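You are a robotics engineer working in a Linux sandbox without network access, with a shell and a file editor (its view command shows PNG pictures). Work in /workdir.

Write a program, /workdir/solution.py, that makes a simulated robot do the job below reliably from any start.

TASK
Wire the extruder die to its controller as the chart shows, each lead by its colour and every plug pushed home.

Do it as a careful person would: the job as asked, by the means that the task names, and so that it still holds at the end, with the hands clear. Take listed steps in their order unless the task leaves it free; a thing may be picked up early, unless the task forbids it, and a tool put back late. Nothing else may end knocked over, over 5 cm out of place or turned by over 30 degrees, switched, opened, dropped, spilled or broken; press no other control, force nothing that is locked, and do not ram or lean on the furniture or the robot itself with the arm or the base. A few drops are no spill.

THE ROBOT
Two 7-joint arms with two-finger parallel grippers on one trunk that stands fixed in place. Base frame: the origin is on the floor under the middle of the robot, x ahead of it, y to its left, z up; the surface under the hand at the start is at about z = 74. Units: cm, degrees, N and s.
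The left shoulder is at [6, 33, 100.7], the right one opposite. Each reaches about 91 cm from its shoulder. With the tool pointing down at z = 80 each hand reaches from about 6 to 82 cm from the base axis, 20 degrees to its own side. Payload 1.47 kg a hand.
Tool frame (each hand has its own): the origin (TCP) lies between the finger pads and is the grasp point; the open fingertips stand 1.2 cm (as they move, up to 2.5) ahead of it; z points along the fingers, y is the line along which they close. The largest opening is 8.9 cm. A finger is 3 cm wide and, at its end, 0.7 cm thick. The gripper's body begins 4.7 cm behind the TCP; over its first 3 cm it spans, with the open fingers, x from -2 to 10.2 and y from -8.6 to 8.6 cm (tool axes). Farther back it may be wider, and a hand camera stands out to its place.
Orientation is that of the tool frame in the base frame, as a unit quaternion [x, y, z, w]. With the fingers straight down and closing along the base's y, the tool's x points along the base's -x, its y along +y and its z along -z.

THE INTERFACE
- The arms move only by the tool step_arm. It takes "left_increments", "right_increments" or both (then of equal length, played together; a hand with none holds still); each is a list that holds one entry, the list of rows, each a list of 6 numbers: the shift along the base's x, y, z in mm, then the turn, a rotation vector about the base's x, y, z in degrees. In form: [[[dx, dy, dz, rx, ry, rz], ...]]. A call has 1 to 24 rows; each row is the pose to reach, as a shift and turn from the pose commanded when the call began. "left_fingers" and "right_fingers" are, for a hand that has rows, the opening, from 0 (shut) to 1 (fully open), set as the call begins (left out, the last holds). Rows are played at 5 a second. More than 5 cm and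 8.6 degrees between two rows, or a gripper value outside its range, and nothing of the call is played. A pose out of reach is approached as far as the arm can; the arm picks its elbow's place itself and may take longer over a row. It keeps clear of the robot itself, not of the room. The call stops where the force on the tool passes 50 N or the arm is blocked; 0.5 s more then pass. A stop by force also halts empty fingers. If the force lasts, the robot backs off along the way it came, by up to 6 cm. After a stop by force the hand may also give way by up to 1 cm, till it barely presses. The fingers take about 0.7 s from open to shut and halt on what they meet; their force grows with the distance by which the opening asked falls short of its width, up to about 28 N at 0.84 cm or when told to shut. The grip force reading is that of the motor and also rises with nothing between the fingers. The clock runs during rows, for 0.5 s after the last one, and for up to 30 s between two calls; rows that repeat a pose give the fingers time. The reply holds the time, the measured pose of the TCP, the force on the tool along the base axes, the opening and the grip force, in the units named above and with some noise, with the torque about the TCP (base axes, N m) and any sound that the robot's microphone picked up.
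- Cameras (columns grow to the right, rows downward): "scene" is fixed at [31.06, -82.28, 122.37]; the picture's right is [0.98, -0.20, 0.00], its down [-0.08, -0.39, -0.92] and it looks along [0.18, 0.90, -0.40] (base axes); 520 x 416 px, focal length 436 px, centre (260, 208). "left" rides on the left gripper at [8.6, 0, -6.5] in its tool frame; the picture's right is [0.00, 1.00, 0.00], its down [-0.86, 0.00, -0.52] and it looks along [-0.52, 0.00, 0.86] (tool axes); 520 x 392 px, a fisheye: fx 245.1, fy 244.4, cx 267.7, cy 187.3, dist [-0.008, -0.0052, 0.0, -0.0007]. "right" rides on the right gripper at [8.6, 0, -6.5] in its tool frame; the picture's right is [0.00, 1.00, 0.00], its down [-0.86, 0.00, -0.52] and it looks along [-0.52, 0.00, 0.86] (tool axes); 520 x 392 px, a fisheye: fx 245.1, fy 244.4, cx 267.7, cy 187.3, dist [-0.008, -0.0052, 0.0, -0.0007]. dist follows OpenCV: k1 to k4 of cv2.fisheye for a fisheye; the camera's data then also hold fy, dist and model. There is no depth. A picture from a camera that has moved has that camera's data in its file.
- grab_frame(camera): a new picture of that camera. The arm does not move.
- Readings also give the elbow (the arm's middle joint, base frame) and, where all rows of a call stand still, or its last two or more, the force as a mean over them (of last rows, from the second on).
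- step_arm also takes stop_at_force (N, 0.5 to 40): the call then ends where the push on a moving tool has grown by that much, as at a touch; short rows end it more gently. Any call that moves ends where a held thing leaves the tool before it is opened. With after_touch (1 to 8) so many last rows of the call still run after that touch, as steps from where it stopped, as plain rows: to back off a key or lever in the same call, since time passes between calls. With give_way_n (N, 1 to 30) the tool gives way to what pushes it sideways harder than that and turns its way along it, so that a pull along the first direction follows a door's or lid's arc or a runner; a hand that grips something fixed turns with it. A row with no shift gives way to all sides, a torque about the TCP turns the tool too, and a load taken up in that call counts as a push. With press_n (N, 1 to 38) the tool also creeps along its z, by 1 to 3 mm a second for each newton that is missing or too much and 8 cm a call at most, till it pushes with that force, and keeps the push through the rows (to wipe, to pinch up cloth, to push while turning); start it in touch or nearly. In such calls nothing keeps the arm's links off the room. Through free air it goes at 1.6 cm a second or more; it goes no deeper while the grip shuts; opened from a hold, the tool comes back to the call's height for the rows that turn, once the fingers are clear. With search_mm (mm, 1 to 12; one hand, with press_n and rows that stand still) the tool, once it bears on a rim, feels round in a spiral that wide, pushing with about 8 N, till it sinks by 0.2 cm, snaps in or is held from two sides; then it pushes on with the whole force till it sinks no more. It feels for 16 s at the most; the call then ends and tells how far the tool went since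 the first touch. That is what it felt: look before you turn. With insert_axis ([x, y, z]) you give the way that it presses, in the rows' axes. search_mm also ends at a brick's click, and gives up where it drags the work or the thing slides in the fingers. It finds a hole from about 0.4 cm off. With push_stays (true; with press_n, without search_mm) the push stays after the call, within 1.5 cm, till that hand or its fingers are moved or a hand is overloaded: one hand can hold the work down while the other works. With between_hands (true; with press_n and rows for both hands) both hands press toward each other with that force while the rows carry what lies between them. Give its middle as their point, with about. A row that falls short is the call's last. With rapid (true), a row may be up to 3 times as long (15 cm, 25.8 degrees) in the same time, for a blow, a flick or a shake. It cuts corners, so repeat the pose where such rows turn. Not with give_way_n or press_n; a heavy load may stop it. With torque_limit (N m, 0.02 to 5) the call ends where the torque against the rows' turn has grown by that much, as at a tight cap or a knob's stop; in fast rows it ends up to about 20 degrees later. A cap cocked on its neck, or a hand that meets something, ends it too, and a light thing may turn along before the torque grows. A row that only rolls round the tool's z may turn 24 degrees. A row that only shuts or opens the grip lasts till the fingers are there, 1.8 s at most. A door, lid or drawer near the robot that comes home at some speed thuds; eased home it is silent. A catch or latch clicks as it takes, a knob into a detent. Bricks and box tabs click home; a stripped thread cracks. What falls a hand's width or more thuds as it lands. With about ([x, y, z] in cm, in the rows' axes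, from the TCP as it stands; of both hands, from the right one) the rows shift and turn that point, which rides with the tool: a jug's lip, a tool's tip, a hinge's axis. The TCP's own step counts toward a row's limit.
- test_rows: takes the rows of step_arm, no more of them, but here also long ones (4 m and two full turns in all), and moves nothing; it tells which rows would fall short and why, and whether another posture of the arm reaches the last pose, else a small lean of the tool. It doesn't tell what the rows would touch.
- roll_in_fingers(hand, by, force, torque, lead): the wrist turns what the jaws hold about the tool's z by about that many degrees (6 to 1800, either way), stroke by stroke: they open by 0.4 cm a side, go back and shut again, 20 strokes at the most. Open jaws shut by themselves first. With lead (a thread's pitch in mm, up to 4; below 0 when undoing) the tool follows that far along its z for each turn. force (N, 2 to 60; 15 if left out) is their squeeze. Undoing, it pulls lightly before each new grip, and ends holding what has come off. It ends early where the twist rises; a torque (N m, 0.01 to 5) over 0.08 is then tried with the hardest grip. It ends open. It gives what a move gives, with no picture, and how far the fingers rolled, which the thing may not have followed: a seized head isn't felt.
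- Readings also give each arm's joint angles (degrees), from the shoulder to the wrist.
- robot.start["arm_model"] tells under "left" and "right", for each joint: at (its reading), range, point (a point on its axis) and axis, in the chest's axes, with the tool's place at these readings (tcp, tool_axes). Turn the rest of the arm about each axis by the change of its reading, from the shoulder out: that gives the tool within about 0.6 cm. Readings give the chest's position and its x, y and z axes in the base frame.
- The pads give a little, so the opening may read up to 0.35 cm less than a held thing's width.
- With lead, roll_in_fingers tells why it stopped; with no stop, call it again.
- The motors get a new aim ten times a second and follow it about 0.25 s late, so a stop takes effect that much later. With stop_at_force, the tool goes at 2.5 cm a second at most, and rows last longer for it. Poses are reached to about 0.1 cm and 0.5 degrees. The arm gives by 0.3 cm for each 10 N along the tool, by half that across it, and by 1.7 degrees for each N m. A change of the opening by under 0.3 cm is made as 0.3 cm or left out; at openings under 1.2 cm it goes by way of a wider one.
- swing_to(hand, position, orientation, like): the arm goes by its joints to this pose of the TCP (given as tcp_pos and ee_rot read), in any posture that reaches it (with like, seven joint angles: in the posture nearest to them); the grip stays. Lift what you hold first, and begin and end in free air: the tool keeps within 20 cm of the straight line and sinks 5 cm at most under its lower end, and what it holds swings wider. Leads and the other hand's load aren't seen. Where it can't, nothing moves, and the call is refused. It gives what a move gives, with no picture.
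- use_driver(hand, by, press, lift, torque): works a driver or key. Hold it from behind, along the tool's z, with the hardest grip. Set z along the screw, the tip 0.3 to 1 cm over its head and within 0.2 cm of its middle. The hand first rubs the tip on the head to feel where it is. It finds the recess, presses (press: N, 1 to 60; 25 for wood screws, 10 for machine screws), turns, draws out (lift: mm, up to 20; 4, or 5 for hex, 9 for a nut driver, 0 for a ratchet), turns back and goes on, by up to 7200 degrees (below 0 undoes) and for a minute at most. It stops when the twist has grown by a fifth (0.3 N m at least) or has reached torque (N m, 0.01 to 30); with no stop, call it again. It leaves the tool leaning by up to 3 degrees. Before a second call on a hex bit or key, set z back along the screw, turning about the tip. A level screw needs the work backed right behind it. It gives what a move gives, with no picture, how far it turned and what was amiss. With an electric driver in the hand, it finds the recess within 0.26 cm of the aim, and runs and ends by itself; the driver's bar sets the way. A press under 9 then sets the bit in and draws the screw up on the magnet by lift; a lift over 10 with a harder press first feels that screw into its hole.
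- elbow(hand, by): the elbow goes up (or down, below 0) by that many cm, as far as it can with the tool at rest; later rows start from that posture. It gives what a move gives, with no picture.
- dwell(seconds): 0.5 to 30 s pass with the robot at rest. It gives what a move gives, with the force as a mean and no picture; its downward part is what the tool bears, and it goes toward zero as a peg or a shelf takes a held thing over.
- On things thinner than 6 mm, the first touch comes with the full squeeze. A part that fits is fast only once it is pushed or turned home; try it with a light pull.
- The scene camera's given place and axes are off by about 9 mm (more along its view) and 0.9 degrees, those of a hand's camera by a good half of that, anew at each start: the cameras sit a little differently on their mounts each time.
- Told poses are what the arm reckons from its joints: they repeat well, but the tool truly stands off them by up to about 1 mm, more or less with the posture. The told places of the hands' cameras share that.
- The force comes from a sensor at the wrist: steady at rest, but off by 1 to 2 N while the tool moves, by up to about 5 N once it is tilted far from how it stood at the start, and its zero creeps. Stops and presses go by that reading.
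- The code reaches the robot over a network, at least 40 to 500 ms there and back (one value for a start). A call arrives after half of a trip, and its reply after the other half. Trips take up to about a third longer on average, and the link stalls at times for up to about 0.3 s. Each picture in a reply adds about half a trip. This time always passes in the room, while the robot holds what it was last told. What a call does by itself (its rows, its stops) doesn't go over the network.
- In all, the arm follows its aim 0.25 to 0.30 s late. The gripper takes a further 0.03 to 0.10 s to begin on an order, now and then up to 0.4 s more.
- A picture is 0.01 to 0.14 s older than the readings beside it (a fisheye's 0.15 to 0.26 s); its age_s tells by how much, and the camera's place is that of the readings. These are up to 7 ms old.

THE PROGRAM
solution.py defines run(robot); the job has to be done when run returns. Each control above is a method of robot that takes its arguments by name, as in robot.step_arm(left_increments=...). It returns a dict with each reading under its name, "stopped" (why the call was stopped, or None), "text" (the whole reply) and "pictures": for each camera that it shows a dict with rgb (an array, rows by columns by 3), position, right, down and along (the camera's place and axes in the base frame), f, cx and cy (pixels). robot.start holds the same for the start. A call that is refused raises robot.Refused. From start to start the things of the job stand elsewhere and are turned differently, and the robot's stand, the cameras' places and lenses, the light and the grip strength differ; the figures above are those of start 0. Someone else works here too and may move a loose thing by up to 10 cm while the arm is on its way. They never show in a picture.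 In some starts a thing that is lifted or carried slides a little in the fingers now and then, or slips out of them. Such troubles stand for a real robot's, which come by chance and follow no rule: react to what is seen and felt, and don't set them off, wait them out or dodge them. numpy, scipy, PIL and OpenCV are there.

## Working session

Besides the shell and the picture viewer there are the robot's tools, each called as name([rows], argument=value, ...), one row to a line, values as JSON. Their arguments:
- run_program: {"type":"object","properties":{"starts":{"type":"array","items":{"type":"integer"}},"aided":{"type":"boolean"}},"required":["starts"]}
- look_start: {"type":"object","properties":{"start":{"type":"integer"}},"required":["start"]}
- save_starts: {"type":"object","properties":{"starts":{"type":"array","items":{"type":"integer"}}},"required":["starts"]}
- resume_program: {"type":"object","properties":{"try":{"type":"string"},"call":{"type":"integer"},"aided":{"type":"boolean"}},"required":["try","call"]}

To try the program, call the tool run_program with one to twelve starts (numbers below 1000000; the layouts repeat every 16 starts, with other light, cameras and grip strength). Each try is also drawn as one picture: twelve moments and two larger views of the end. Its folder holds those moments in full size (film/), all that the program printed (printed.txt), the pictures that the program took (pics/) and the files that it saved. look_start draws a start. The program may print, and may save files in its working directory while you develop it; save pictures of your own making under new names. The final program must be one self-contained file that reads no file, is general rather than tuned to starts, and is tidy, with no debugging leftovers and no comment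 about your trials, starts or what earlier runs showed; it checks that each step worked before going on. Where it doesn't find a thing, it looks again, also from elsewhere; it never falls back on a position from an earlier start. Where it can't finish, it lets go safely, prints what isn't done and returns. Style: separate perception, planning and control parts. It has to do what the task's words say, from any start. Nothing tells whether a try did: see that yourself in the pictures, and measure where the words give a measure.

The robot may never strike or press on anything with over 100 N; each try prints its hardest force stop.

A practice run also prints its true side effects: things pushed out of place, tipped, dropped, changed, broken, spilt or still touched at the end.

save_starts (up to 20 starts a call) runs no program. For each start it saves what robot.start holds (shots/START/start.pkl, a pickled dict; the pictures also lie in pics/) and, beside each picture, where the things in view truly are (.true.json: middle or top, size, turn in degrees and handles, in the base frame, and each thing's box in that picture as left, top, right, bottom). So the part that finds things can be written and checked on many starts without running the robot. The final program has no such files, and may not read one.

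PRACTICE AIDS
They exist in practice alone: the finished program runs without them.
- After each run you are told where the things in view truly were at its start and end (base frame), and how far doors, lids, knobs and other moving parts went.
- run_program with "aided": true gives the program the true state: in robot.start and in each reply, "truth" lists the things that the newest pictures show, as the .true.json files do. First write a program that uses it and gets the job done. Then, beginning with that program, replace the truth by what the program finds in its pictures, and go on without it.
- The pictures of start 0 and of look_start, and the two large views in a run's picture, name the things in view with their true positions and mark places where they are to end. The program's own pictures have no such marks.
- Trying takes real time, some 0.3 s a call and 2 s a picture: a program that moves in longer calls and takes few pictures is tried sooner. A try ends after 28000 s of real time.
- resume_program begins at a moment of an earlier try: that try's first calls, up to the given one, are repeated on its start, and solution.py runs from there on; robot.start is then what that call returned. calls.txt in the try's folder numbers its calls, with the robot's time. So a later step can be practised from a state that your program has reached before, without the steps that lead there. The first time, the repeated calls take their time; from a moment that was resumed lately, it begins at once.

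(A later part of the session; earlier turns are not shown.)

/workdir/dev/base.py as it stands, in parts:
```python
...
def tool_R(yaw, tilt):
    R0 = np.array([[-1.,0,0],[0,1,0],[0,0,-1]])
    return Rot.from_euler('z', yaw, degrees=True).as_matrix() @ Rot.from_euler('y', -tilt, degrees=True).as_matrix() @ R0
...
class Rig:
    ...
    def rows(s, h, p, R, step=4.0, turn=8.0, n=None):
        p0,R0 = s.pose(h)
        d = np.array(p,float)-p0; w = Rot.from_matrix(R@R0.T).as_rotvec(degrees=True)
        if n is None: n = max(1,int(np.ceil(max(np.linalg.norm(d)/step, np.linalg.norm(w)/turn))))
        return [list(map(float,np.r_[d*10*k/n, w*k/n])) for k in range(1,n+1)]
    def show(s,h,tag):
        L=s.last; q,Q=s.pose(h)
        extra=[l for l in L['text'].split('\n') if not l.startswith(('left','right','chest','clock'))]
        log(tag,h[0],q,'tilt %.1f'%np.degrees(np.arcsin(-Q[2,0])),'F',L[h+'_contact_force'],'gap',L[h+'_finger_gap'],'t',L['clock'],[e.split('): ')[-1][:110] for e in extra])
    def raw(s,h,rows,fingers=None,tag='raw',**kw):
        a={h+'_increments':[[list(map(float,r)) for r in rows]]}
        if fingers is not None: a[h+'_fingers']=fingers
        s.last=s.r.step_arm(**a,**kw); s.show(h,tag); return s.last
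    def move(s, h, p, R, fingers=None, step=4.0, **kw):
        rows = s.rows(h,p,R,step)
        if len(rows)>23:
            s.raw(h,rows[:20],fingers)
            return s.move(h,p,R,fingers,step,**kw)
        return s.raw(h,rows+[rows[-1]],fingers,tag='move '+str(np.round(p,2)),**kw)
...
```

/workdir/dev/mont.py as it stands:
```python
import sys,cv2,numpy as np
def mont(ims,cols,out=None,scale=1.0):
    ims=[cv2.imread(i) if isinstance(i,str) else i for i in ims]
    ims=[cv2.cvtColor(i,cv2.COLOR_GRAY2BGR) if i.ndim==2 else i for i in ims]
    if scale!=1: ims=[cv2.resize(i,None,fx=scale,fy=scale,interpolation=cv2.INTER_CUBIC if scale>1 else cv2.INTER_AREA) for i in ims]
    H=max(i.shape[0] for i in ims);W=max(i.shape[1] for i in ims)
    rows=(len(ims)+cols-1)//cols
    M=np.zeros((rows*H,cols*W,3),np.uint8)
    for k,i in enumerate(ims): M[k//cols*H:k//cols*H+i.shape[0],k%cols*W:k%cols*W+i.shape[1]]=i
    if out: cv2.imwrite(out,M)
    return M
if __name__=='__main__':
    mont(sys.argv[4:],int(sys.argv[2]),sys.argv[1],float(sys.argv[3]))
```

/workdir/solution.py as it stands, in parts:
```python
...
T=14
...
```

```bash
cd /workdir; cat runs/007_start0/log.txt | sed 's/ \+/ /g; s/; the commanded pose.*\]/]/; s/the [a-z]* tool went since the first touch/went/; s/the force on the tool changed by as much as was asked/forcestop/' | grep -v '^move' | cut -c1-230
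```

```text
===== green left
close l [48.12 37.04 76.82] tilt 13.7 F [-0.1, 0.2, -0.2] gap 1.27 t 7.4 []
home tcp [52.11996179 24.80624657 81.1989192 ]
--- off 0 0 {'press_n': 24, 'search_mm': 5, 'about': [3.8917460425657353, 0.3541766351620943, -2.2989192018267346]}
search l [52.27 24.8 81.16] tilt 12.4 F [-1.1, -0.1, -1.0] gap 1.32 t 18.4 ['went: [0.95, 0.11, 0.07]', 'heard: snap', 'it sank and bears again, or is held from two sides]
 truth [53.5, 24.9, 78.9] -85.0 89 in tool [-0.72 -0.01 2.47]
out l [49.33 24.57 81.14] tilt 12.4 F [-0.3, 0.0, -0.1] gap 1.27 t 22.4 ['heard: pop']
--- off 0.2 -0.2 {'press_n': 24, 'search_mm': 5, 'about': [3.8917460425657353, 0.3541766351620943, -2.2989192018267346]}
search l [52.27 24.8 81.16] tilt 12.5 F [-1.4, -0.3, -1.0] gap 1.27 t 30.2 ['went: [1.39, 0.4, 0.32]', 'heard: snap', 'it sank and bears again, or is held from two sides]
 truth [53.5, 24.9, 78.9] -85.0 89 in tool [-0.71 -0.02 2.47]
out l [49.29 24.53 81.1 ] tilt 12.5 F [-0.2, 0.2, -0.3] gap 1.27 t 34.1 ['heard: pop']
--- off 0.2 -0.2 {'press_n': 9, 'search_mm': 5}
search l [51.78 24.71 81.23] tilt 12.2 F [-1.1, 0.5, -0.3] gap 1.27 t 40.2 ['went: [0.93, 0.22, 0.22]', 'it sank and bears again, or is held from two sides]
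 truth [53.0, 24.8, 79.0] -84.0 88 in tool [-0.72 -0.05 2.44]
push l [52.3 24.76 81.2 ] tilt 11.9 F [-0.7, 0.1, -0.5] gap 1.27 t 43.3 ['heard: snap', "forcestop]
 truth [53.5, 24.9, 79.0] -84.0 88 in tool [-0.73 0. 2.4 ]
out l [49.36 24.56 81.21] tilt 12.2 F [0.0, 0.2, -0.2] gap 1.27 t 47.3 ['heard: pop']
--- off 0 0 {'press_n': 22}
search l [52.27 24.81 81.11] tilt 12.8 F [-23.7, -0.4, 9.6] gap 1.32 t 54.2 ['heard: snap']
 truth [53.5, 24.9, 78.9] -85.0 90 in tool [-0.71 -0.03 2.43]
out l [50.25 24.64 81.25] tilt 13.9 F [-0.3, 0.2, -0.3] gap 1.27 t 58.2 ['heard: pop']
--- off 0.0 0.45 {'press_n': 9, 'search_mm': 7}
search l [51.75 24.82 81.15] tilt 12.5 F [-1.0, -0.3, -0.4] gap 1.27 t 68.0 ['went: [0.88, 0.09, -0.41]', 'it sank and bears again, or is held from two sides]
 truth [52.9, 24.9, 78.9] -85.0 89 in tool [-0.64 0. 2.45]
push l [52.28 24.86 81.13] tilt 12.2 F [-1.9, 0.0, 0.2] gap 1.27 t 71.2 ['heard: snap', "forcestop]
 truth [53.5, 24.9, 78.9] -85.0 89 in tool [-0.72 -0.04 2.44]
out l [49.36 24.62 81.11] tilt 12.4 F [-0.2, 0.1, -0.3] gap 1.27 t 75.2 ['heard: pop']
--- off 1.0 0.9 {'press_n': 9, 'search_mm': 5}
search l [51.02 23.39 82.57] tilt 13.1 F [-9.7, 2.5, 0.0] gap 1.27 t 94.9 ['went: [0.05, -0.28, 0.57]']
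 truth [52.2, 23.5, 80.4] -84.0 90 in tool [-0.66 -0.01 2.38]
out l [48.55 22.92 82.84] tilt 14.1 F [-0.1, 0.1, 0.0] gap 1.27 t 98.8 []
push l [52.3 24.82 81.1 ] tilt 12.9 F [-2.8, 0.2, -1.7] gap 1.27 t 106.1 ['heard: snap', "forcestop]
 truth [53.5, 24.9, 78.9] -85.0 90 in tool [-0.68 -0.04 2.41]
still l [52.28 24.82 81.07] tilt 13.5 F [-3.0, 0.5, -2.6] gap 1.27 t 107.7 []
open l [52.37 24.8 81.25] tilt 13.7 F [-0.2, 0.2, -0.2] gap 2.4 t 108.8 []
 truth [53.5, 24.9, 78.9] -85.0 90 in tool [-0.6 -0.01 7.56]
===== blue right
close r [ 38.4 -30.08 76.87] tilt 14.1 F [0.2, -0.4, 0.4] gap 1.59 t 119.6 []
home tcp [ 52.97328449 -19.03849361 81.1989192 ]
--- off 0 0 {'press_n': 24, 'search_mm': 5, 'about': [3.3906826794889184, -0.34142379278172186, -2.2989192018267346]}
search r [ 53.1 -19.1 81.26] tilt 12.3 F [-0.4, -0.2, -0.8] gap 1.59 t 131.8 ['went: [0.73, -0.1, 0.06]', 'heard: snap', 'it sank and bears again, or is held from two sides]
 truth [54.1, -19.1, 79.0] -95.0 88 in tool [-0.49 0.11 2.42]
out r [ 50.21 -18.76 81.21] tilt 12.2 F [0.5, -0.3, -0.4] gap 1.59 t 135.8 ['heard: pop']
--- off 0.2 -0.2 {'press_n': 24, 'search_mm': 5, 'about': [3.3906826794889184, -0.34142379278172186, -2.2989192018267346]}
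search r [ 53.1 -19.13 81.21] tilt 12.8 F [-1.1, -0.5, 0.6] gap 1.59 t 142.1 ['went: [0.93, 0.0, 0.25]', 'heard: snap', 'it sank and bears again, or is held from two sides]
 truth [54.1, -19.1, 78.9] -96.0 89 in tool [-0.46 0.13 2.47]
out r [ 50.15 -18.85 81.16] tilt 12.6 F [0.4, -0.3, -0.1] gap 1.59 t 146.1 ['heard: pop']
--- off 0.2 -0.2 {'press_n': 9, 'search_mm': 5}
search r [ 52.64 -19.19 81.2 ] tilt 12.7 F [0.4, 0.0, -0.3] gap 1.59 t 157.7 ['went: [0.31, -0.09, 0.05]', 'it sank and bears again, or is held from two sides]
 truth [53.7, -19.1, 78.9] -95.0 90 in tool [-0.52 0.11 2.48]
push r [ 53.12 -19.16 81.21] tilt 12.2 F [-1.5, 0.4, 0.3] gap 1.59 t 160.7 ['heard: snap', "forcestop]
 truth [54.1, -19.1, 78.9] -95.0 89 in tool [-0.46 0.09 2.47]
out r [ 50.19 -18.92 81.15] tilt 12.6 F [0.7, -0.4, 0.0] gap 1.59 t 164.7 ['heard: pop']
--- off 0 0 {'press_n': 22}
search r [ 53.13 -19.09 81.16] tilt 12.6 F [-22.3, -0.6, 10.5] gap 1.59 t 171.6 ['heard: snap']
 truth [54.2, -19.1, 78.9] -95.0 90 in tool [-0.55 0.11 2.44]
out r [ 51.11 -18.9 81.12] tilt 13.8 F [0.5, -0.3, 0.0] gap 1.59 t 175.6 ['heard: pop']
--- off 0.0 0.45 {'press_n': 9, 'search_mm': 7}
search r [ 52.67 -19.05 81.23] tilt 12.4 F [-0.1, -0.1, -0.4] gap 1.59 t 188.6 ['went: [0.51, -0.14, -0.36]', 'it sank and bears again, or is held from two sides]
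 truth [53.7, -19.1, 78.9] -96.0 89 in tool [-0.5 0.05 2.5 ]
push r [ 53.13 -19.07 81.23] tilt 12.0 F [-2.4, -0.6, 0.8] gap 1.59 t 191.7 ['heard: snap', "forcestop]
 truth [54.1, -19.1, 78.9] -96.0 88 in tool [-0.46 0.08 2.48]
out r [ 50.21 -18.78 81.14] tilt 12.5 F [0.6, -0.2, 0.1] gap 1.59 t 195.7 ['heard: pop']
--- off 1.0 0.9 {'press_n': 9, 'search_mm': 5}
search r [ 52.02 -20.72 82.7 ] tilt 13.6 F [-6.7, 3.0, 1.3] gap 1.59 t 211.4 ['went: [-0.09, -0.8, 0.68]']
 truth [53.1, -20.9, 80.4] -95.0 90 in tool [-0.52 0.08 2.49]
out r [ 49.41 -20.64 82.72] tilt 14.1 F [0.9, -0.1, 0.3] gap 1.59 t 215.3 []
push r [ 53.1 -19.07 81.17] tilt 13.4 F [-3.6, -0.6, 1.5] gap 1.59 t 222.0 ['heard: snap', "forcestop]
 truth [54.2, -19.1, 78.9] -96.0 90 in tool [-0.54 0.1 2.46]
still r [ 53.09 -19.09 81.16] tilt 13.7 F [-2.0, 0.3, -1.6] gap 1.59 t 223.6 []
open r [ 53.2 -19.11 81.27] tilt 14.2 F [0.5, 0.0, 0.1] gap 2.4 t 224.7 []
 truth [54.2, -19.1, 78.9] -96.0 90 in tool [-0.39 0.17 7.54]
```

```bash
cd /workdir
ls runs
```

```text
002_start0
003_start0
003_start16
003_start32
004_start0
005_start0
006_start0
007_start0
```

```bash
cd /workdir; cat > dev/e6.py <<'EOF'
def both(g,pl,Rl,pr,Rr,f):
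    n=max(len(g.rows('left',pl,Rl)),len(g.rows('right',pr,Rr)))
    a=g.rows('left',pl,Rl,n=n); b=g.rows('right',pr,Rr,n=n)
    g.last=g.r.step_arm(left_increments=[a+[a[-1]]*2],right_increments=[b+[b[-1]]*2],left_fingers=f,right_fingers=f)
    g.show('left','both'); g.show('right','both')
def run(robot):
    g=Rig(robot); T={}
    def grab(h,n):
        g.grab(h,n)
        for t in g.last['truth']: T[(t['name'],tuple(t['centre']))]=t
    both(g,[44,27,104],tool_R(0,-12),[44,-17,104],tool_R(0,-12),0.0); grab('left','ol'); grab('right','or')
    both(g,[41,22,92],tool_R(0,20),[41,-11,92],tool_R(0,20),1.0); grab('left','pl'); grab('right','pr')
    both(g,[35,40,104],tool_R(0,0),[52,-3,108],tool_R(0,50),1.0); grab('right','ch')
    pickle.dump(list(T.values()),open('truth.pkl','wb'))
    if abs(robot.start['left_tcp_pos'][0]-35.35)<0.1:
        g.move('right',[35,-15,104],tool_R(30,20))
        g.move('left',[42,18,92],tool_R(90,0),fingers=0.3)
        g.move('right',[40,-6,96],tool_R(80,45))
        for k,f in enumerate([0.15,0.3,0.5]):
            g.raw('left',[[0]*6]*3,f); g.grab('right',f'front{k}')
EOF
cat dev/base.py dev/e6.py > solution.py
```

```text
(no output)
```

run_program(starts=[48,17,18,19,20,21,22,23,24,25,26,29], aided=true)

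```text
start 48: the program ran to its end; ended at 8 s after 8 calls; force stops 0; side effects: none; picture: runs/008_start48/film.png
truly, at the start (base frame, cm): yellow lead middle [31.9, 10.9, 74.3]; yellow plug middle [30.3, 37.2, 74.6], turned 3.0 degrees; yellow plug middle [33.2, -15.4, 74.6], turned -179.0 degrees; red lead middle [32.9, 0.4, 74.4]; red plug middle [28.3, 26.3, 74.6], turned 7.0 degrees; red plug middle [34.7, -25.4, 74.6], turned -173.0 degrees; blue lead middle [32.3, -6.1, 74.2]; blue plug middle [27.7, 19.0, 74.6], turned 4.0 degrees; blue plug middle [38.6, -31.1, 74.6], turned -168.0 degrees; green lead middle [49.8, 12.0, 74.2]; green plug middle [48.0, 38.3, 74.6], turned 4.0 degrees; green plug middle [51.8, -14.2, 74.6], turned -176.0 degrees; black lead middle [38.8, -2.4, 74.2]; black plug middle [35.0, 23.4, 74.6], turned 9.0 degrees; black plug middle [42.8, -28.2, 74.6], turned -171.0 degrees; heater controller middle [62.8, -11.9, 81.2], turned -96.0 degrees
truly, at the end (base frame, cm): yellow lead middle [31.9, 10.9, 74.3]; yellow plug middle [30.3, 37.2, 74.6], turned 3.0 degrees; yellow plug middle [33.2, -15.4, 74.6], turned -179.0 degrees; red lead middle [32.9, 0.4, 74.4]; red plug middle [28.3, 26.3, 74.6], turned 7.0 degrees; red plug middle [34.7, -25.4, 74.6], turned -173.0 degrees; blue lead middle [32.3, -6.1, 74.2]; blue plug middle [27.7, 19.0, 74.6], turned 4.0 degrees; blue plug middle [38.6, -31.1, 74.6], turned -168.0 degrees; green lead middle [49.8, 12.0, 74.2]; green plug middle [48.0, 38.3, 74.6], turned 4.0 degrees; green plug middle [51.8, -14.2, 74.6], turned -176.0 degrees; black lead middle [38.8, -2.4, 74.2]; black plug middle [35.0, 23.4, 74.6], turned 9.0 degrees; black plug middle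 [42.8, -28.2, 74.6], turned -171.0 degrees; heater controller middle [62.8, -11.9, 81.2], turned -96.0 degrees

start 17: the program ran to its end; ended at 8 s after 8 calls; force stops 0; side effects: none; picture: runs/008_start17/film.png
truly, at the start (base frame, cm): yellow lead middle [28.1, 1.8, 74.2]; yellow plug middle [31.4, 27.7, 74.6], turned -4.0 degrees; yellow plug middle [24.6, -24.4, 74.6], turned 172.0 degrees; red lead middle [30.4, 1.7, 74.3]; red plug middle [27.4, 27.4, 74.6], turned -1.0 degrees; red plug middle [31.9, -24.1, 74.6], turned -178.0 degrees; blue lead middle [43.5, 6.4, 74.2]; blue plug middle [39.5, 32.2, 74.6], turned 9.0 degrees; blue plug middle [47.5, -19.3, 74.6], turned -171.0 degrees; green lead middle [49.6, 1.9, 74.3]; green plug middle [46.5, 27.6, 74.6], turned 3.0 degrees; green plug middle [55.3, -23.7, 74.6], turned -171.0 degrees; black lead middle [49.8, 12.8, 74.3]; black plug middle [48.4, 38.7, 74.6], turned 5.0 degrees; black plug middle [54.2, -11.8, 74.6], turned -148.0 degrees; extruder die middle [60.3, 23.8, 85.7], turned -86.0 degrees
truly, at the end (base frame, cm): yellow lead middle [28.1, 1.8, 74.2]; yellow plug middle [31.4, 27.7, 74.6], turned -4.0 degrees; yellow plug middle [24.6, -24.4, 74.6], turned 172.0 degrees; red lead middle [30.4, 1.7, 74.3]; red plug middle [27.4, 27.4, 74.6], turned -1.0 degrees; red plug middle [31.9, -24.1, 74.6], turned -178.0 degrees; blue lead middle [43.5, 6.4, 74.2]; blue plug middle [39.5, 32.2, 74.6], turned 9.0 degrees; blue plug middle [47.5, -19.3, 74.6], turned -171.0 degrees; green lead middle [49.6, 1.9, 74.3]; green plug middle [46.5, 27.6, 74.6], turned 3.0 degrees; green plug middle [55.3, -23.7, 74.6], turned -171.0 degrees; black lead middle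 [49.8, 12.8, 74.3]; black plug middle [48.4, 38.7, 74.6], turned 5.0 degrees; black plug middle [54.2, -11.8, 74.6], turned -148.0 degrees; heater controller middle [64.8, -5.3, 81.2], turned -95.0 degrees

start 18: the program ran to its end; ended at 9 s after 8 calls; force stops 0; side effects: none; picture: runs/008_start18/film.png
truly, at the start (base frame, cm): yellow lead middle [36.1, 13.1, 74.2]; yellow plug middle [33.7, 39.2, 74.6], turned 5.0 degrees; yellow plug middle [38.6, -13.0, 74.6], turned -177.0 degrees; red lead middle [40.8, 20.2, 74.3]; red plug middle [45.8, 45.3, 74.6], turned -10.0 degrees; red plug middle [36.3, -4.7, 74.6], turned 179.0 degrees; blue lead middle [54.0, 12.4, 74.5]; blue plug middle [50.7, 38.7, 74.6], turned 12.0 degrees; blue plug middle [61.9, -12.1, 74.6], turned -169.0 degrees; green lead middle [61.2, 26.1, 74.3]; green plug middle [64.7, 52.1, 74.6], turned -8.0 degrees; green plug middle [55.3, 0.8, 74.6], turned 171.0 degrees; black lead middle [59.2, 24.0, 74.2]; black plug middle [58.5, 49.8, 74.6], turned -1.0 degrees; black plug middle [58.9, -1.9, 74.6], turned 165.0 degrees
truly, at the end (base frame, cm): yellow lead middle [36.1, 13.1, 74.2]; yellow plug middle [33.7, 39.2, 74.6], turned 5.0 degrees; yellow plug middle [38.6, -13.0, 74.6], turned -177.0 degrees; red lead middle [40.8, 20.2, 74.3]; red plug middle [45.8, 45.3, 74.6], turned -10.0 degrees; red plug middle [36.3, -4.7, 74.6], turned 179.0 degrees; blue lead middle [54.0, 12.4, 74.5]; blue plug middle [50.7, 38.7, 74.6], turned 12.0 degrees; blue plug middle [61.9, -12.1, 74.6], turned -169.0 degrees; green lead middle [61.2, 26.1, 74.3]; green plug middle [64.7, 52.1, 74.6], turned -8.0 degrees; green plug middle [55.3, 0.8, 74.6],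 turned 171.0 degrees; black lead middle [59.2, 24.0, 74.2]; black plug middle [58.5, 49.8, 74.6], turned -1.0 degrees; black plug middle [58.9, -1.9, 74.6], turned 165.0 degrees; heater controller middle [73.0, 5.3, 81.2], turned -97.0 degrees

start 19: the program ran to its end; ended at 7 s after 8 calls; force stops 0; side effects: none; picture: runs/008_start19/film.png
truly, at the start (base frame, cm): yellow lead middle [33.1, -2.7, 74.2]; yellow plug middle [28.2, 23.1, 74.6], turned 11.0 degrees; yellow plug middle [37.9, -28.6, 74.6], turned -169.0 degrees; red lead middle [42.3, 9.3, 74.2]; red plug middle [42.2, 35.4, 74.6], turned 0.0 degrees; red plug middle [42.4, -16.8, 74.6], turned -180.0 degrees; blue lead middle [46.7, 0.9, 74.2]; blue plug middle [45.5, 27.0, 74.6], turned 3.0 degrees; blue plug middle [48.1, -25.1, 74.6], turned -177.0 degrees; green lead middle [51.4, 4.7, 74.3]; green plug middle [50.7, 30.8, 74.6], turned 1.0 degrees; green plug middle [52.3, -21.2, 74.6], turned -177.0 degrees; black lead middle [54.0, 13.8, 74.3]; black plug middle [54.2, 39.3, 74.6], turned -2.0 degrees; black plug middle [53.1, -11.6, 74.6], turned -178.0 degrees; heater controller middle [65.1, -6.7, 81.2], turned -87.0 degrees
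truly, at the end (base frame, cm): yellow lead middle [33.1, -2.7, 74.2]; yellow plug middle [28.2, 23.1, 74.6], turned 11.0 degrees; yellow plug middle [37.9, -28.6, 74.6], turned -169.0 degrees; red lead middle [42.3, 9.3, 74.2]; red plug middle [42.2, 35.4, 74.6], turned 0.0 degrees; red plug middle [42.4, -16.8, 74.6], turned -180.0 degrees; blue lead middle [46.7, 0.9, 74.2]; blue plug middle [45.5, 27.0, 74.6], turned 3.0 degrees; blue plug middle [48.1, -25.1, 74.6], turned -177.0 degrees; green lead middle [51.4, 4.7, 74.3]; green plug middle [50.7, 30.8, 74.6], turned 1.0 degrees; green plug middle [52.3, -21.2, 74.6], turned -177.0 degrees; black lead middle [54.0, 13.8, 74.3]; black plug middle [54.2, 39.3, 74.6], turned -2.0 degrees; black plug middle [53.1, -11.6, 74.6], turned -178.0 degrees; heater controller middle [65.1, -6.7, 81.2], turned -87.0 degrees

start 20: the program ran to its end; ended at 7 s after 8 calls; force stops 0; side effects: none; picture: runs/008_start20/film.png
truly, at the start (base frame, cm): yellow lead middle [38.7, -5.5, 74.2]; yellow plug middle [43.0, 20.5, 74.6], turned -9.0 degrees; yellow plug middle [34.4, -31.4, 74.6], turned 171.0 degrees; red lead middle [42.7, 5.4, 74.3]; red plug middle [39.2, 31.3, 74.6], turned 8.0 degrees; red plug middle [46.1, -20.4, 74.6], turned -173.0 degrees; blue lead middle [54.2, -3.3, 74.4]; blue plug middle [50.2, 22.4, 74.6], turned 10.0 degrees; blue plug middle [59.1, -29.0, 74.6], turned -170.0 degrees; green lead middle [53.1, -6.0, 74.2]; green plug middle [55.6, 20.2, 74.6], turned -5.0 degrees; green plug middle [50.6, -32.2, 74.6], turned 174.0 degrees; black lead middle [57.6, 6.2, 74.2]; black plug middle [56.7, 32.3, 74.6], turned 6.0 degrees; black plug middle [57.9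, -19.9, 74.6], turned -179.0 degrees; extruder die middle [70.5, 13.6, 85.7], turned -90.0 degrees
truly, at the end (base frame, cm): yellow lead middle [38.7, -5.5, 74.2]; yellow plug middle [43.0, 20.5, 74.6], turned -9.0 degrees; yellow plug middle [34.4, -31.4, 74.6], turned 171.0 degrees; red lead middle [42.7, 5.4, 74.3]; red plug middle [39.2, 31.3, 74.6], turned 8.0 degrees; red plug middle [46.1, -20.4, 74.6], turned -173.0 degrees; blue lead middle [54.2, -3.3, 74.4]; blue plug middle [50.2, 22.4, 74.6], turned 10.0 degrees; blue plug middle [59.1, -29.0, 74.6], turned -170.0 degrees; green lead middle [53.1, -6.0, 74.2]; green plug middle [55.6, 20.2, 74.6], turned -5.0 degrees; green plug middle [50.6, -32.2, 74.6], turned 174.0 degrees; black lead middle [57.6, 6.2, 74.2]; black plug middle [56.7, 32.3, 74.6], turned 6.0 degrees; black plug middle [57.9, -19.9, 74.6], turned -179.0 degrees; heater controller middle [70.2, -15.0, 81.2], turned -85.0 degrees

start 21: the program ran to its end; ended at 9 s after 8 calls; force stops 0; side effects: none; picture: runs/008_start21/film.png
truly, at the start (base frame, cm): yellow lead middle [34.3, -0.1, 74.2]; yellow plug middle [37.8, 26.0, 74.6], turned -8.0 degrees; yellow plug middle [30.7, -26.2, 74.6], turned 172.0 degrees; red lead middle [41.8, -5.2, 74.2]; red plug middle [43.7, 20.8, 74.6], turned -4.0 degrees; red plug middle [39.9, -31.2, 74.6], turned 176.0 degrees; blue lead middle [48.7, 1.3, 74.4]; blue plug middle [46.6, 26.9, 74.6], turned 2.0 degrees; blue plug middle [50.8, -24.3, 74.6], turned -178.0 degrees; green lead middle [49.5, -4.7, 74.3]; green plug middle [51.4, 20.6, 74.6], turned -9.0 degrees; green plug middle [45.7, -29.8, 74.6], turned 168.0 degrees; black lead middle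 [53.9, -5.7, 74.2]; black plug middle [54.8, 20.4, 74.6], turned -2.0 degrees; black plug middle [53.1, -31.8, 74.6], turned 178.0 degrees; heater controller middle [67.2, -11.7, 81.2], turned -92.0 degrees
truly, at the end (base frame, cm): yellow lead middle [34.3, -0.1, 74.2]; yellow plug middle [37.8, 26.0, 74.6], turned -8.0 degrees; yellow plug middle [30.7, -26.2, 74.6], turned 172.0 degrees; red lead middle [41.8, -5.2, 74.2]; red plug middle [43.7, 20.8, 74.6], turned -4.0 degrees; red plug middle [39.9, -31.2, 74.6], turned 176.0 degrees; blue lead middle [48.7, 1.3, 74.4]; blue plug middle [46.6, 26.9, 74.6], turned 2.0 degrees; blue plug middle [50.8, -24.3, 74.6], turned -178.0 degrees; green lead middle [49.5, -4.7, 74.3]; green plug middle [51.4, 20.6, 74.6], turned -9.0 degrees; green plug middle [45.7, -29.8, 74.6], turned 168.0 degrees; black lead middle [53.9, -5.7, 74.2]; black plug middle [54.8, 20.4, 74.6], turned -2.0 degrees; black plug middle [53.1, -31.8, 74.6], turned 178.0 degrees; heater controller middle [67.2, -11.7, 81.2], turned -92.0 degrees

start 22: the program ran to its end; ended at 6 s after 8 calls; force stops 0; side effects: none; picture: runs/008_start22/film.png
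truly, at the start (base frame, cm): yellow lead middle [29.5, -6.3, 74.2]; yellow plug middle [29.7, 20.0, 74.6], turned -1.0 degrees; yellow plug middle [29.2, -32.6, 74.6], turned 179.0 degrees; red lead middle [33.5, 2.6, 74.2]; red plug middle [29.6, 28.4, 74.6], turned 9.0 degrees; red plug middle [37.5, -23.1, 74.6], turned -171.0 degrees; blue lead middle [43.6, 9.3, 74.2]; blue plug middle [45.0, 35.3, 74.6], turned -3.0 degrees; blue plug middle [42.3, -16.7, 74.6], turned 177.0 degrees; green lead middle [48.7, 12.1, 74.4]; green plug middle [50.7, 38.3, 74.6], turned -5.0 degrees; green plug middle [47.4, -14.3, 74.6], turned 177.0 degrees; black lead middle [47.4, -2.7, 74.3]; black plug middle [51.2, 22.6, 74.6], turned -15.0 degrees; black plug middle [45.7, -28.5, 74.6], turned 177.0 degrees; heater controller middle [61.6, -10.5, 81.2], turned -99.0 degrees
truly, at the end (base frame, cm): yellow lead middle [29.5, -6.3, 74.2]; yellow plug middle [29.7, 20.0, 74.6], turned -1.0 degrees; yellow plug middle [29.2, -32.6, 74.6], turned 179.0 degrees; red lead middle [33.5, 2.6, 74.2]; red plug middle [29.6, 28.4, 74.6], turned 9.0 degrees; red plug middle [37.5, -23.1, 74.6], turned -171.0 degrees; blue lead middle [43.6, 9.3, 74.2]; blue plug middle [45.0, 35.3, 74.6], turned -3.0 degrees; blue plug middle [42.3, -16.7, 74.6], turned 177.0 degrees; green lead middle [48.7, 12.1, 74.4]; green plug middle [50.7, 38.3, 74.6], turned -5.0 degrees; green plug middle [47.4, -14.3, 74.6], turned 177.0 degrees; black lead middle [47.4, -2.7, 74.3]; black plug middle [51.2, 22.6, 74.6], turned -15.0 degrees; black plug middle [45.7, -28.5, 74.6], turned 177.0 degrees; heater controller middle [61.6, -10.5, 81.2], turned -99.0 degrees

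start 23: the program ran to its end; ended at 8 s after 8 calls; force stops 0; side effects: none; picture: runs/008_start23/film.png
truly, at the start (base frame, cm): yellow lead middle [39.9, -7.2, 74.2]; yellow plug middle [38.4, 19.0, 74.6], turned 3.0 degrees; yellow plug middle [41.5, -33.5, 74.6], turned -177.0 degrees; red lead middle [47.4, 1.2, 74.2]; red plug middle [47.0, 27.3, 74.6], turned 1.0 degrees; red plug middle [47.9, -24.9, 74.6], turned -179.0 degrees; blue lead middle [51.1, -0.1, 74.2]; blue plug middle [50.3, 25.9, 74.6], turned 2.0 degrees; blue plug middle [52.1, -26.1, 74.6], turned -178.0 degrees; green lead middle [57.2, 6.7, 74.2]; green plug middle [57.0, 33.0, 74.6], turned 1.0 degrees; green plug middle [57.5, -19.6, 74.6], turned -179.0 degrees; black lead middle [60.3, -0.8, 74.2]; black plug middle [60.8, 25.3, 74.6], turned -1.0 degrees; black plug middle [60.0, -26.9, 74.6], turned 179.0 degrees; heater controller middle [72.5, -9.3, 81.2], turned -94.0 degrees
truly, at the end (base frame, cm): yellow lead middle [39.9, -7.2, 74.2]; yellow plug middle [38.4, 19.0, 74.6], turned 3.0 degrees; yellow plug middle [41.5, -33.5, 74.6], turned -177.0 degrees; red lead middle [47.4, 1.2, 74.2]; red plug middle [47.0, 27.3, 74.6], turned 1.0 degrees; red plug middle [47.9, -24.9, 74.6], turned -179.0 degrees; blue lead middle [51.1, -0.1, 74.2]; blue plug middle [50.3, 25.9, 74.6], turned 2.0 degrees; blue plug middle [52.1, -26.1, 74.6], turned -178.0 degrees; green lead middle [57.2, 6.7, 74.2]; green plug middle [57.0, 33.0, 74.6], turned 1.0 degrees; green plug middle [57.5, -19.6, 74.6], turned -179.0 degrees; black lead middle [60.3, -0.8, 74.2]; black plug middle [60.8, 25.3, 74.6], turned -1.0 degrees; black plug middle [60.0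, -26.9, 74.6], turned 179.0 degrees; heater controller middle [72.5, -9.3, 81.2], turned -94.0 degrees

start 24: the program ran to its end; ended at 9 s after 8 calls; force stops 0; side effects: none; picture: runs/008_start24/film.png
truly, at the start (base frame, cm): yellow lead middle [33.7, 8.4, 74.2]; yellow plug middle [34.5, 34.7, 74.6], turned -2.0 degrees; yellow plug middle [32.9, -17.9, 74.6], turned 178.0 degrees; red lead middle [38.7, 0.9, 74.3]; red plug middle [33.8, 26.5, 74.6], turned 11.0 degrees; red plug middle [43.6, -24.7, 74.6], turned -169.0 degrees; blue lead middle [45.5, 15.2, 74.2]; blue plug middle [45.6, 41.2, 74.6], turned 0.0 degrees; blue plug middle [45.4, -10.9, 74.6], turned 180.0 degrees; green lead middle [55.0, 18.3, 74.3]; green plug middle [58.1, 43.9, 74.6], turned -8.0 degrees; green plug middle [51.6, -7.2, 74.6], turned 175.0 degrees; black lead middle [54.7, 6.3, 74.2]; black plug middle [54.4, 31.5, 74.6], turned -9.0 degrees; black plug middle [54.8, -18.9, 74.6], turned -180.0 degrees; heater controller middle [68.2, -3.1, 81.2], turned -79.0 degrees
truly, at the end (base frame, cm): yellow lead middle [33.7, 8.4, 74.2]; yellow plug middle [34.5, 34.7, 74.6], turned -2.0 degrees; yellow plug middle [32.9, -17.9, 74.6], turned 178.0 degrees; red lead middle [38.7, 0.9, 74.3]; red plug middle [33.8, 26.5, 74.6], turned 11.0 degrees; red plug middle [43.6, -24.7, 74.6], turned -169.0 degrees; blue lead middle [45.5, 15.2, 74.2]; blue plug middle [45.6, 41.2, 74.6], turned 0.0 degrees; blue plug middle [45.4, -10.9, 74.6], turned 180.0 degrees; green lead middle [55.0, 18.3, 74.3]; green plug middle [58.1, 43.9, 74.6], turned -8.0 degrees; green plug middle [51.6, -7.2, 74.6], turned 175.0 degrees; black lead middle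 [54.7, 6.3, 74.2]; black plug middle [54.4, 31.5, 74.6], turned -9.0 degrees; black plug middle [54.8, -18.9, 74.6], turned -180.0 degrees; heater controller middle [68.2, -3.1, 81.2], turned -79.0 degrees

start 25: the program ran to its end; ended at 8 s after 8 calls; force stops 0; side effects: none; picture: runs/008_start25/film.png
truly, at the start (base frame, cm): yellow lead middle [30.1, 14.5, 74.2]; yellow plug middle [27.0, 40.6, 74.6], turned 7.0 degrees; yellow plug middle [33.1, -11.6, 74.6], turned -173.0 degrees; red lead middle [49.8, 20.5, 74.5]; red plug middle [46.8, 45.9, 74.6], turned 1.0 degrees; red plug middle [52.5, -4.9, 74.6], turned 177.0 degrees; blue lead middle [48.2, 17.9, 74.2]; blue plug middle [54.2, 43.2, 74.6], turned -13.0 degrees; blue plug middle [42.3, -7.5, 74.6], turned 167.0 degrees; green lead middle [45.8, 8.3, 74.3]; green plug middle [45.3, 34.6, 74.6], turned 0.0 degrees; green plug middle [45.6, -18.0, 74.6], turned -180.0 degrees; black lead middle [51.6, 8.4, 74.4]; black plug middle [51.4, 34.3, 74.8], turned 7.0 degrees; black plug middle [50.3, -17.5, 74.6], turned 179.0 degrees; extruder die middle [65.7, 21.1, 85.7], turned -87.0 degrees
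truly, at the end (base frame, cm): yellow lead middle [30.1, 14.5, 74.2]; yellow plug middle [27.0, 40.6, 74.6], turned 7.0 degrees; yellow plug middle [33.1, -11.6, 74.6], turned -173.0 degrees; red lead middle [49.8, 20.5, 74.5]; red plug middle [46.8, 45.9, 74.6], turned 1.0 degrees; red plug middle [52.5, -4.9, 74.6], turned 177.0 degrees; blue lead middle [48.2, 17.9, 74.2]; blue plug middle [54.2, 43.2, 74.6], turned -13.0 degrees; blue plug middle [42.3, -7.5, 74.6], turned 167.0 degrees; green lead middle [45.8, 8.3, 74.3]; green plug middle [45.3, 34.6, 74.6], turned 0.0 degrees; green plug middle [45.6, -18.0, 74.6], turned -180.0 degrees; black lead middle [51.6, 8.4, 74.4]; black plug middle [51.4, 34.3, 74.8], turned 7.0 degrees; black plug middle [50.3, -17.5, 74.6], turned 179.0 degrees; heater controller middle [62.3, -8.7, 81.2], turned -90.0 degrees

start 26: the program ran to its end; ended at 9 s after 8 calls; force stops 0; side effects: none; picture: runs/008_start26/film.png
truly, at the start (base frame, cm): yellow lead middle [48.4, 12.0, 74.2]; yellow plug middle [48.7, 38.3, 74.6], turned -1.0 degrees; yellow plug middle [48.1, -14.3, 74.6], turned 179.0 degrees; red lead middle [44.5, 6.4, 74.2]; red plug middle [45.4, 32.4, 74.6], turned -2.0 degrees; red plug middle [43.5, -19.7, 74.6], turned 178.0 degrees; blue lead middle [59.7, 23.1, 74.3]; blue plug middle [61.2, 48.9, 74.6], turned -4.0 degrees; blue plug middle [61.2, -2.7, 74.6], turned -169.0 degrees; green lead middle [57.9, 5.2, 74.3]; green plug middle [62.7, 29.9, 74.6], turned -21.0 degrees; green plug middle [54.8, -20.1, 74.6], turned 171.0 degrees; black lead middle [64.6, 5.3, 74.2]; black plug middle [66.6, 31.3, 74.6], turned -4.0 degrees; black plug middle [62.8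, -20.7, 74.6], turned 176.0 degrees; heater controller middle [75.7, 0.3, 81.2], turned -87.0 degrees
truly, at the end (base frame, cm): yellow lead middle [48.4, 12.0, 74.2]; yellow plug middle [48.7, 38.3, 74.6], turned -1.0 degrees; yellow plug middle [48.1, -14.3, 74.6], turned 179.0 degrees; red lead middle [44.5, 6.4, 74.2]; red plug middle [45.4, 32.4, 74.6], turned -2.0 degrees; red plug middle [43.5, -19.7, 74.6], turned 178.0 degrees; blue lead middle [59.7, 23.1, 74.3]; blue plug middle [61.2, 48.9, 74.6], turned -4.0 degrees; blue plug middle [61.2, -2.7, 74.6], turned -169.0 degrees; green lead middle [57.9, 5.2, 74.3]; green plug middle [62.7, 29.9, 74.6], turned -21.0 degrees; green plug middle [54.8, -20.1, 74.6], turned 171.0 degrees; black lead middle [64.6, 5.3, 74.2]; black plug middle [66.6, 31.3, 74.6], turned -4.0 degrees; black plug middle [62.8, -20.7, 74.6], turned 176.0 degrees; heater controller middle [75.7, 0.3, 81.2], turned -87.0 degrees

start 29: the program ran to its end; ended at 8 s after 8 calls; force stops 0; side effects: none; picture: runs/008_start29/film.png
truly, at the start (base frame, cm): yellow lead middle [38.8, 8.4, 74.2]; yellow plug middle [36.7, 34.6, 74.6], turned 5.0 degrees; yellow plug middle [40.9, -17.9, 74.6], turned -175.0 degrees; red lead middle [51.3, -0.3, 74.4]; red plug middle [46.7, 25.2, 74.6], turned 13.0 degrees; red plug middle [57.9, -25.3, 74.6], turned -158.0 degrees; blue lead middle [56.2, 20.1, 74.3]; blue plug middle [55.2, 46.1, 74.6], turned 3.0 degrees; blue plug middle [57.5, -5.9, 75.0], turned -175.0 degrees; green lead middle [51.9, 2.4, 74.2]; green plug middle [53.3, 28.7, 74.6], turned -3.0 degrees; green plug middle [49.7, -23.7, 74.6], turned 178.0 degrees; black lead middle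 [57.1, 0.3, 74.2]; black plug middle [60.4, 26.0, 74.6], turned -7.0 degrees; black plug middle [53.6, -25.2, 74.6], turned -180.0 degrees; heater controller middle [72.0, -5.1, 81.2], turned -101.0 degrees
truly, at the end (base frame, cm): yellow lead middle [38.8, 8.4, 74.2]; yellow plug middle [36.7, 34.6, 74.6], turned 5.0 degrees; yellow plug middle [40.9, -17.9, 74.6], turned -175.0 degrees; red lead middle [51.3, -0.3, 74.4]; red plug middle [46.7, 25.2, 74.6], turned 13.0 degrees; red plug middle [57.9, -25.3, 74.6], turned -158.0 degrees; blue lead middle [56.2, 20.1, 74.3]; blue plug middle [55.2, 46.1, 74.6], turned 3.0 degrees; blue plug middle [57.5, -5.9, 75.0], turned -175.0 degrees; green lead middle [51.9, 2.4, 74.2]; green plug middle [53.3, 28.7, 74.6], turned -3.0 degrees; green plug middle [49.7, -23.7, 74.6], turned 178.0 degrees; black lead middle [57.1, 0.3, 74.2]; black plug middle [60.4, 26.0, 74.6], turned -7.0 degrees; black plug middle [53.6, -25.2, 74.6], turned -180.0 degrees; heater controller middle [72.0, -5.1, 81.2], turned -101.0 degrees
```

```bash
cd /workdir
python3 dev/mont.py pics/a.png 4 0.75 runs/008_start{18,21}/{ol,or,pl,pr}.png runs/008_start{18,21,22,26}/ch.png
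```

```text
(no output)
```

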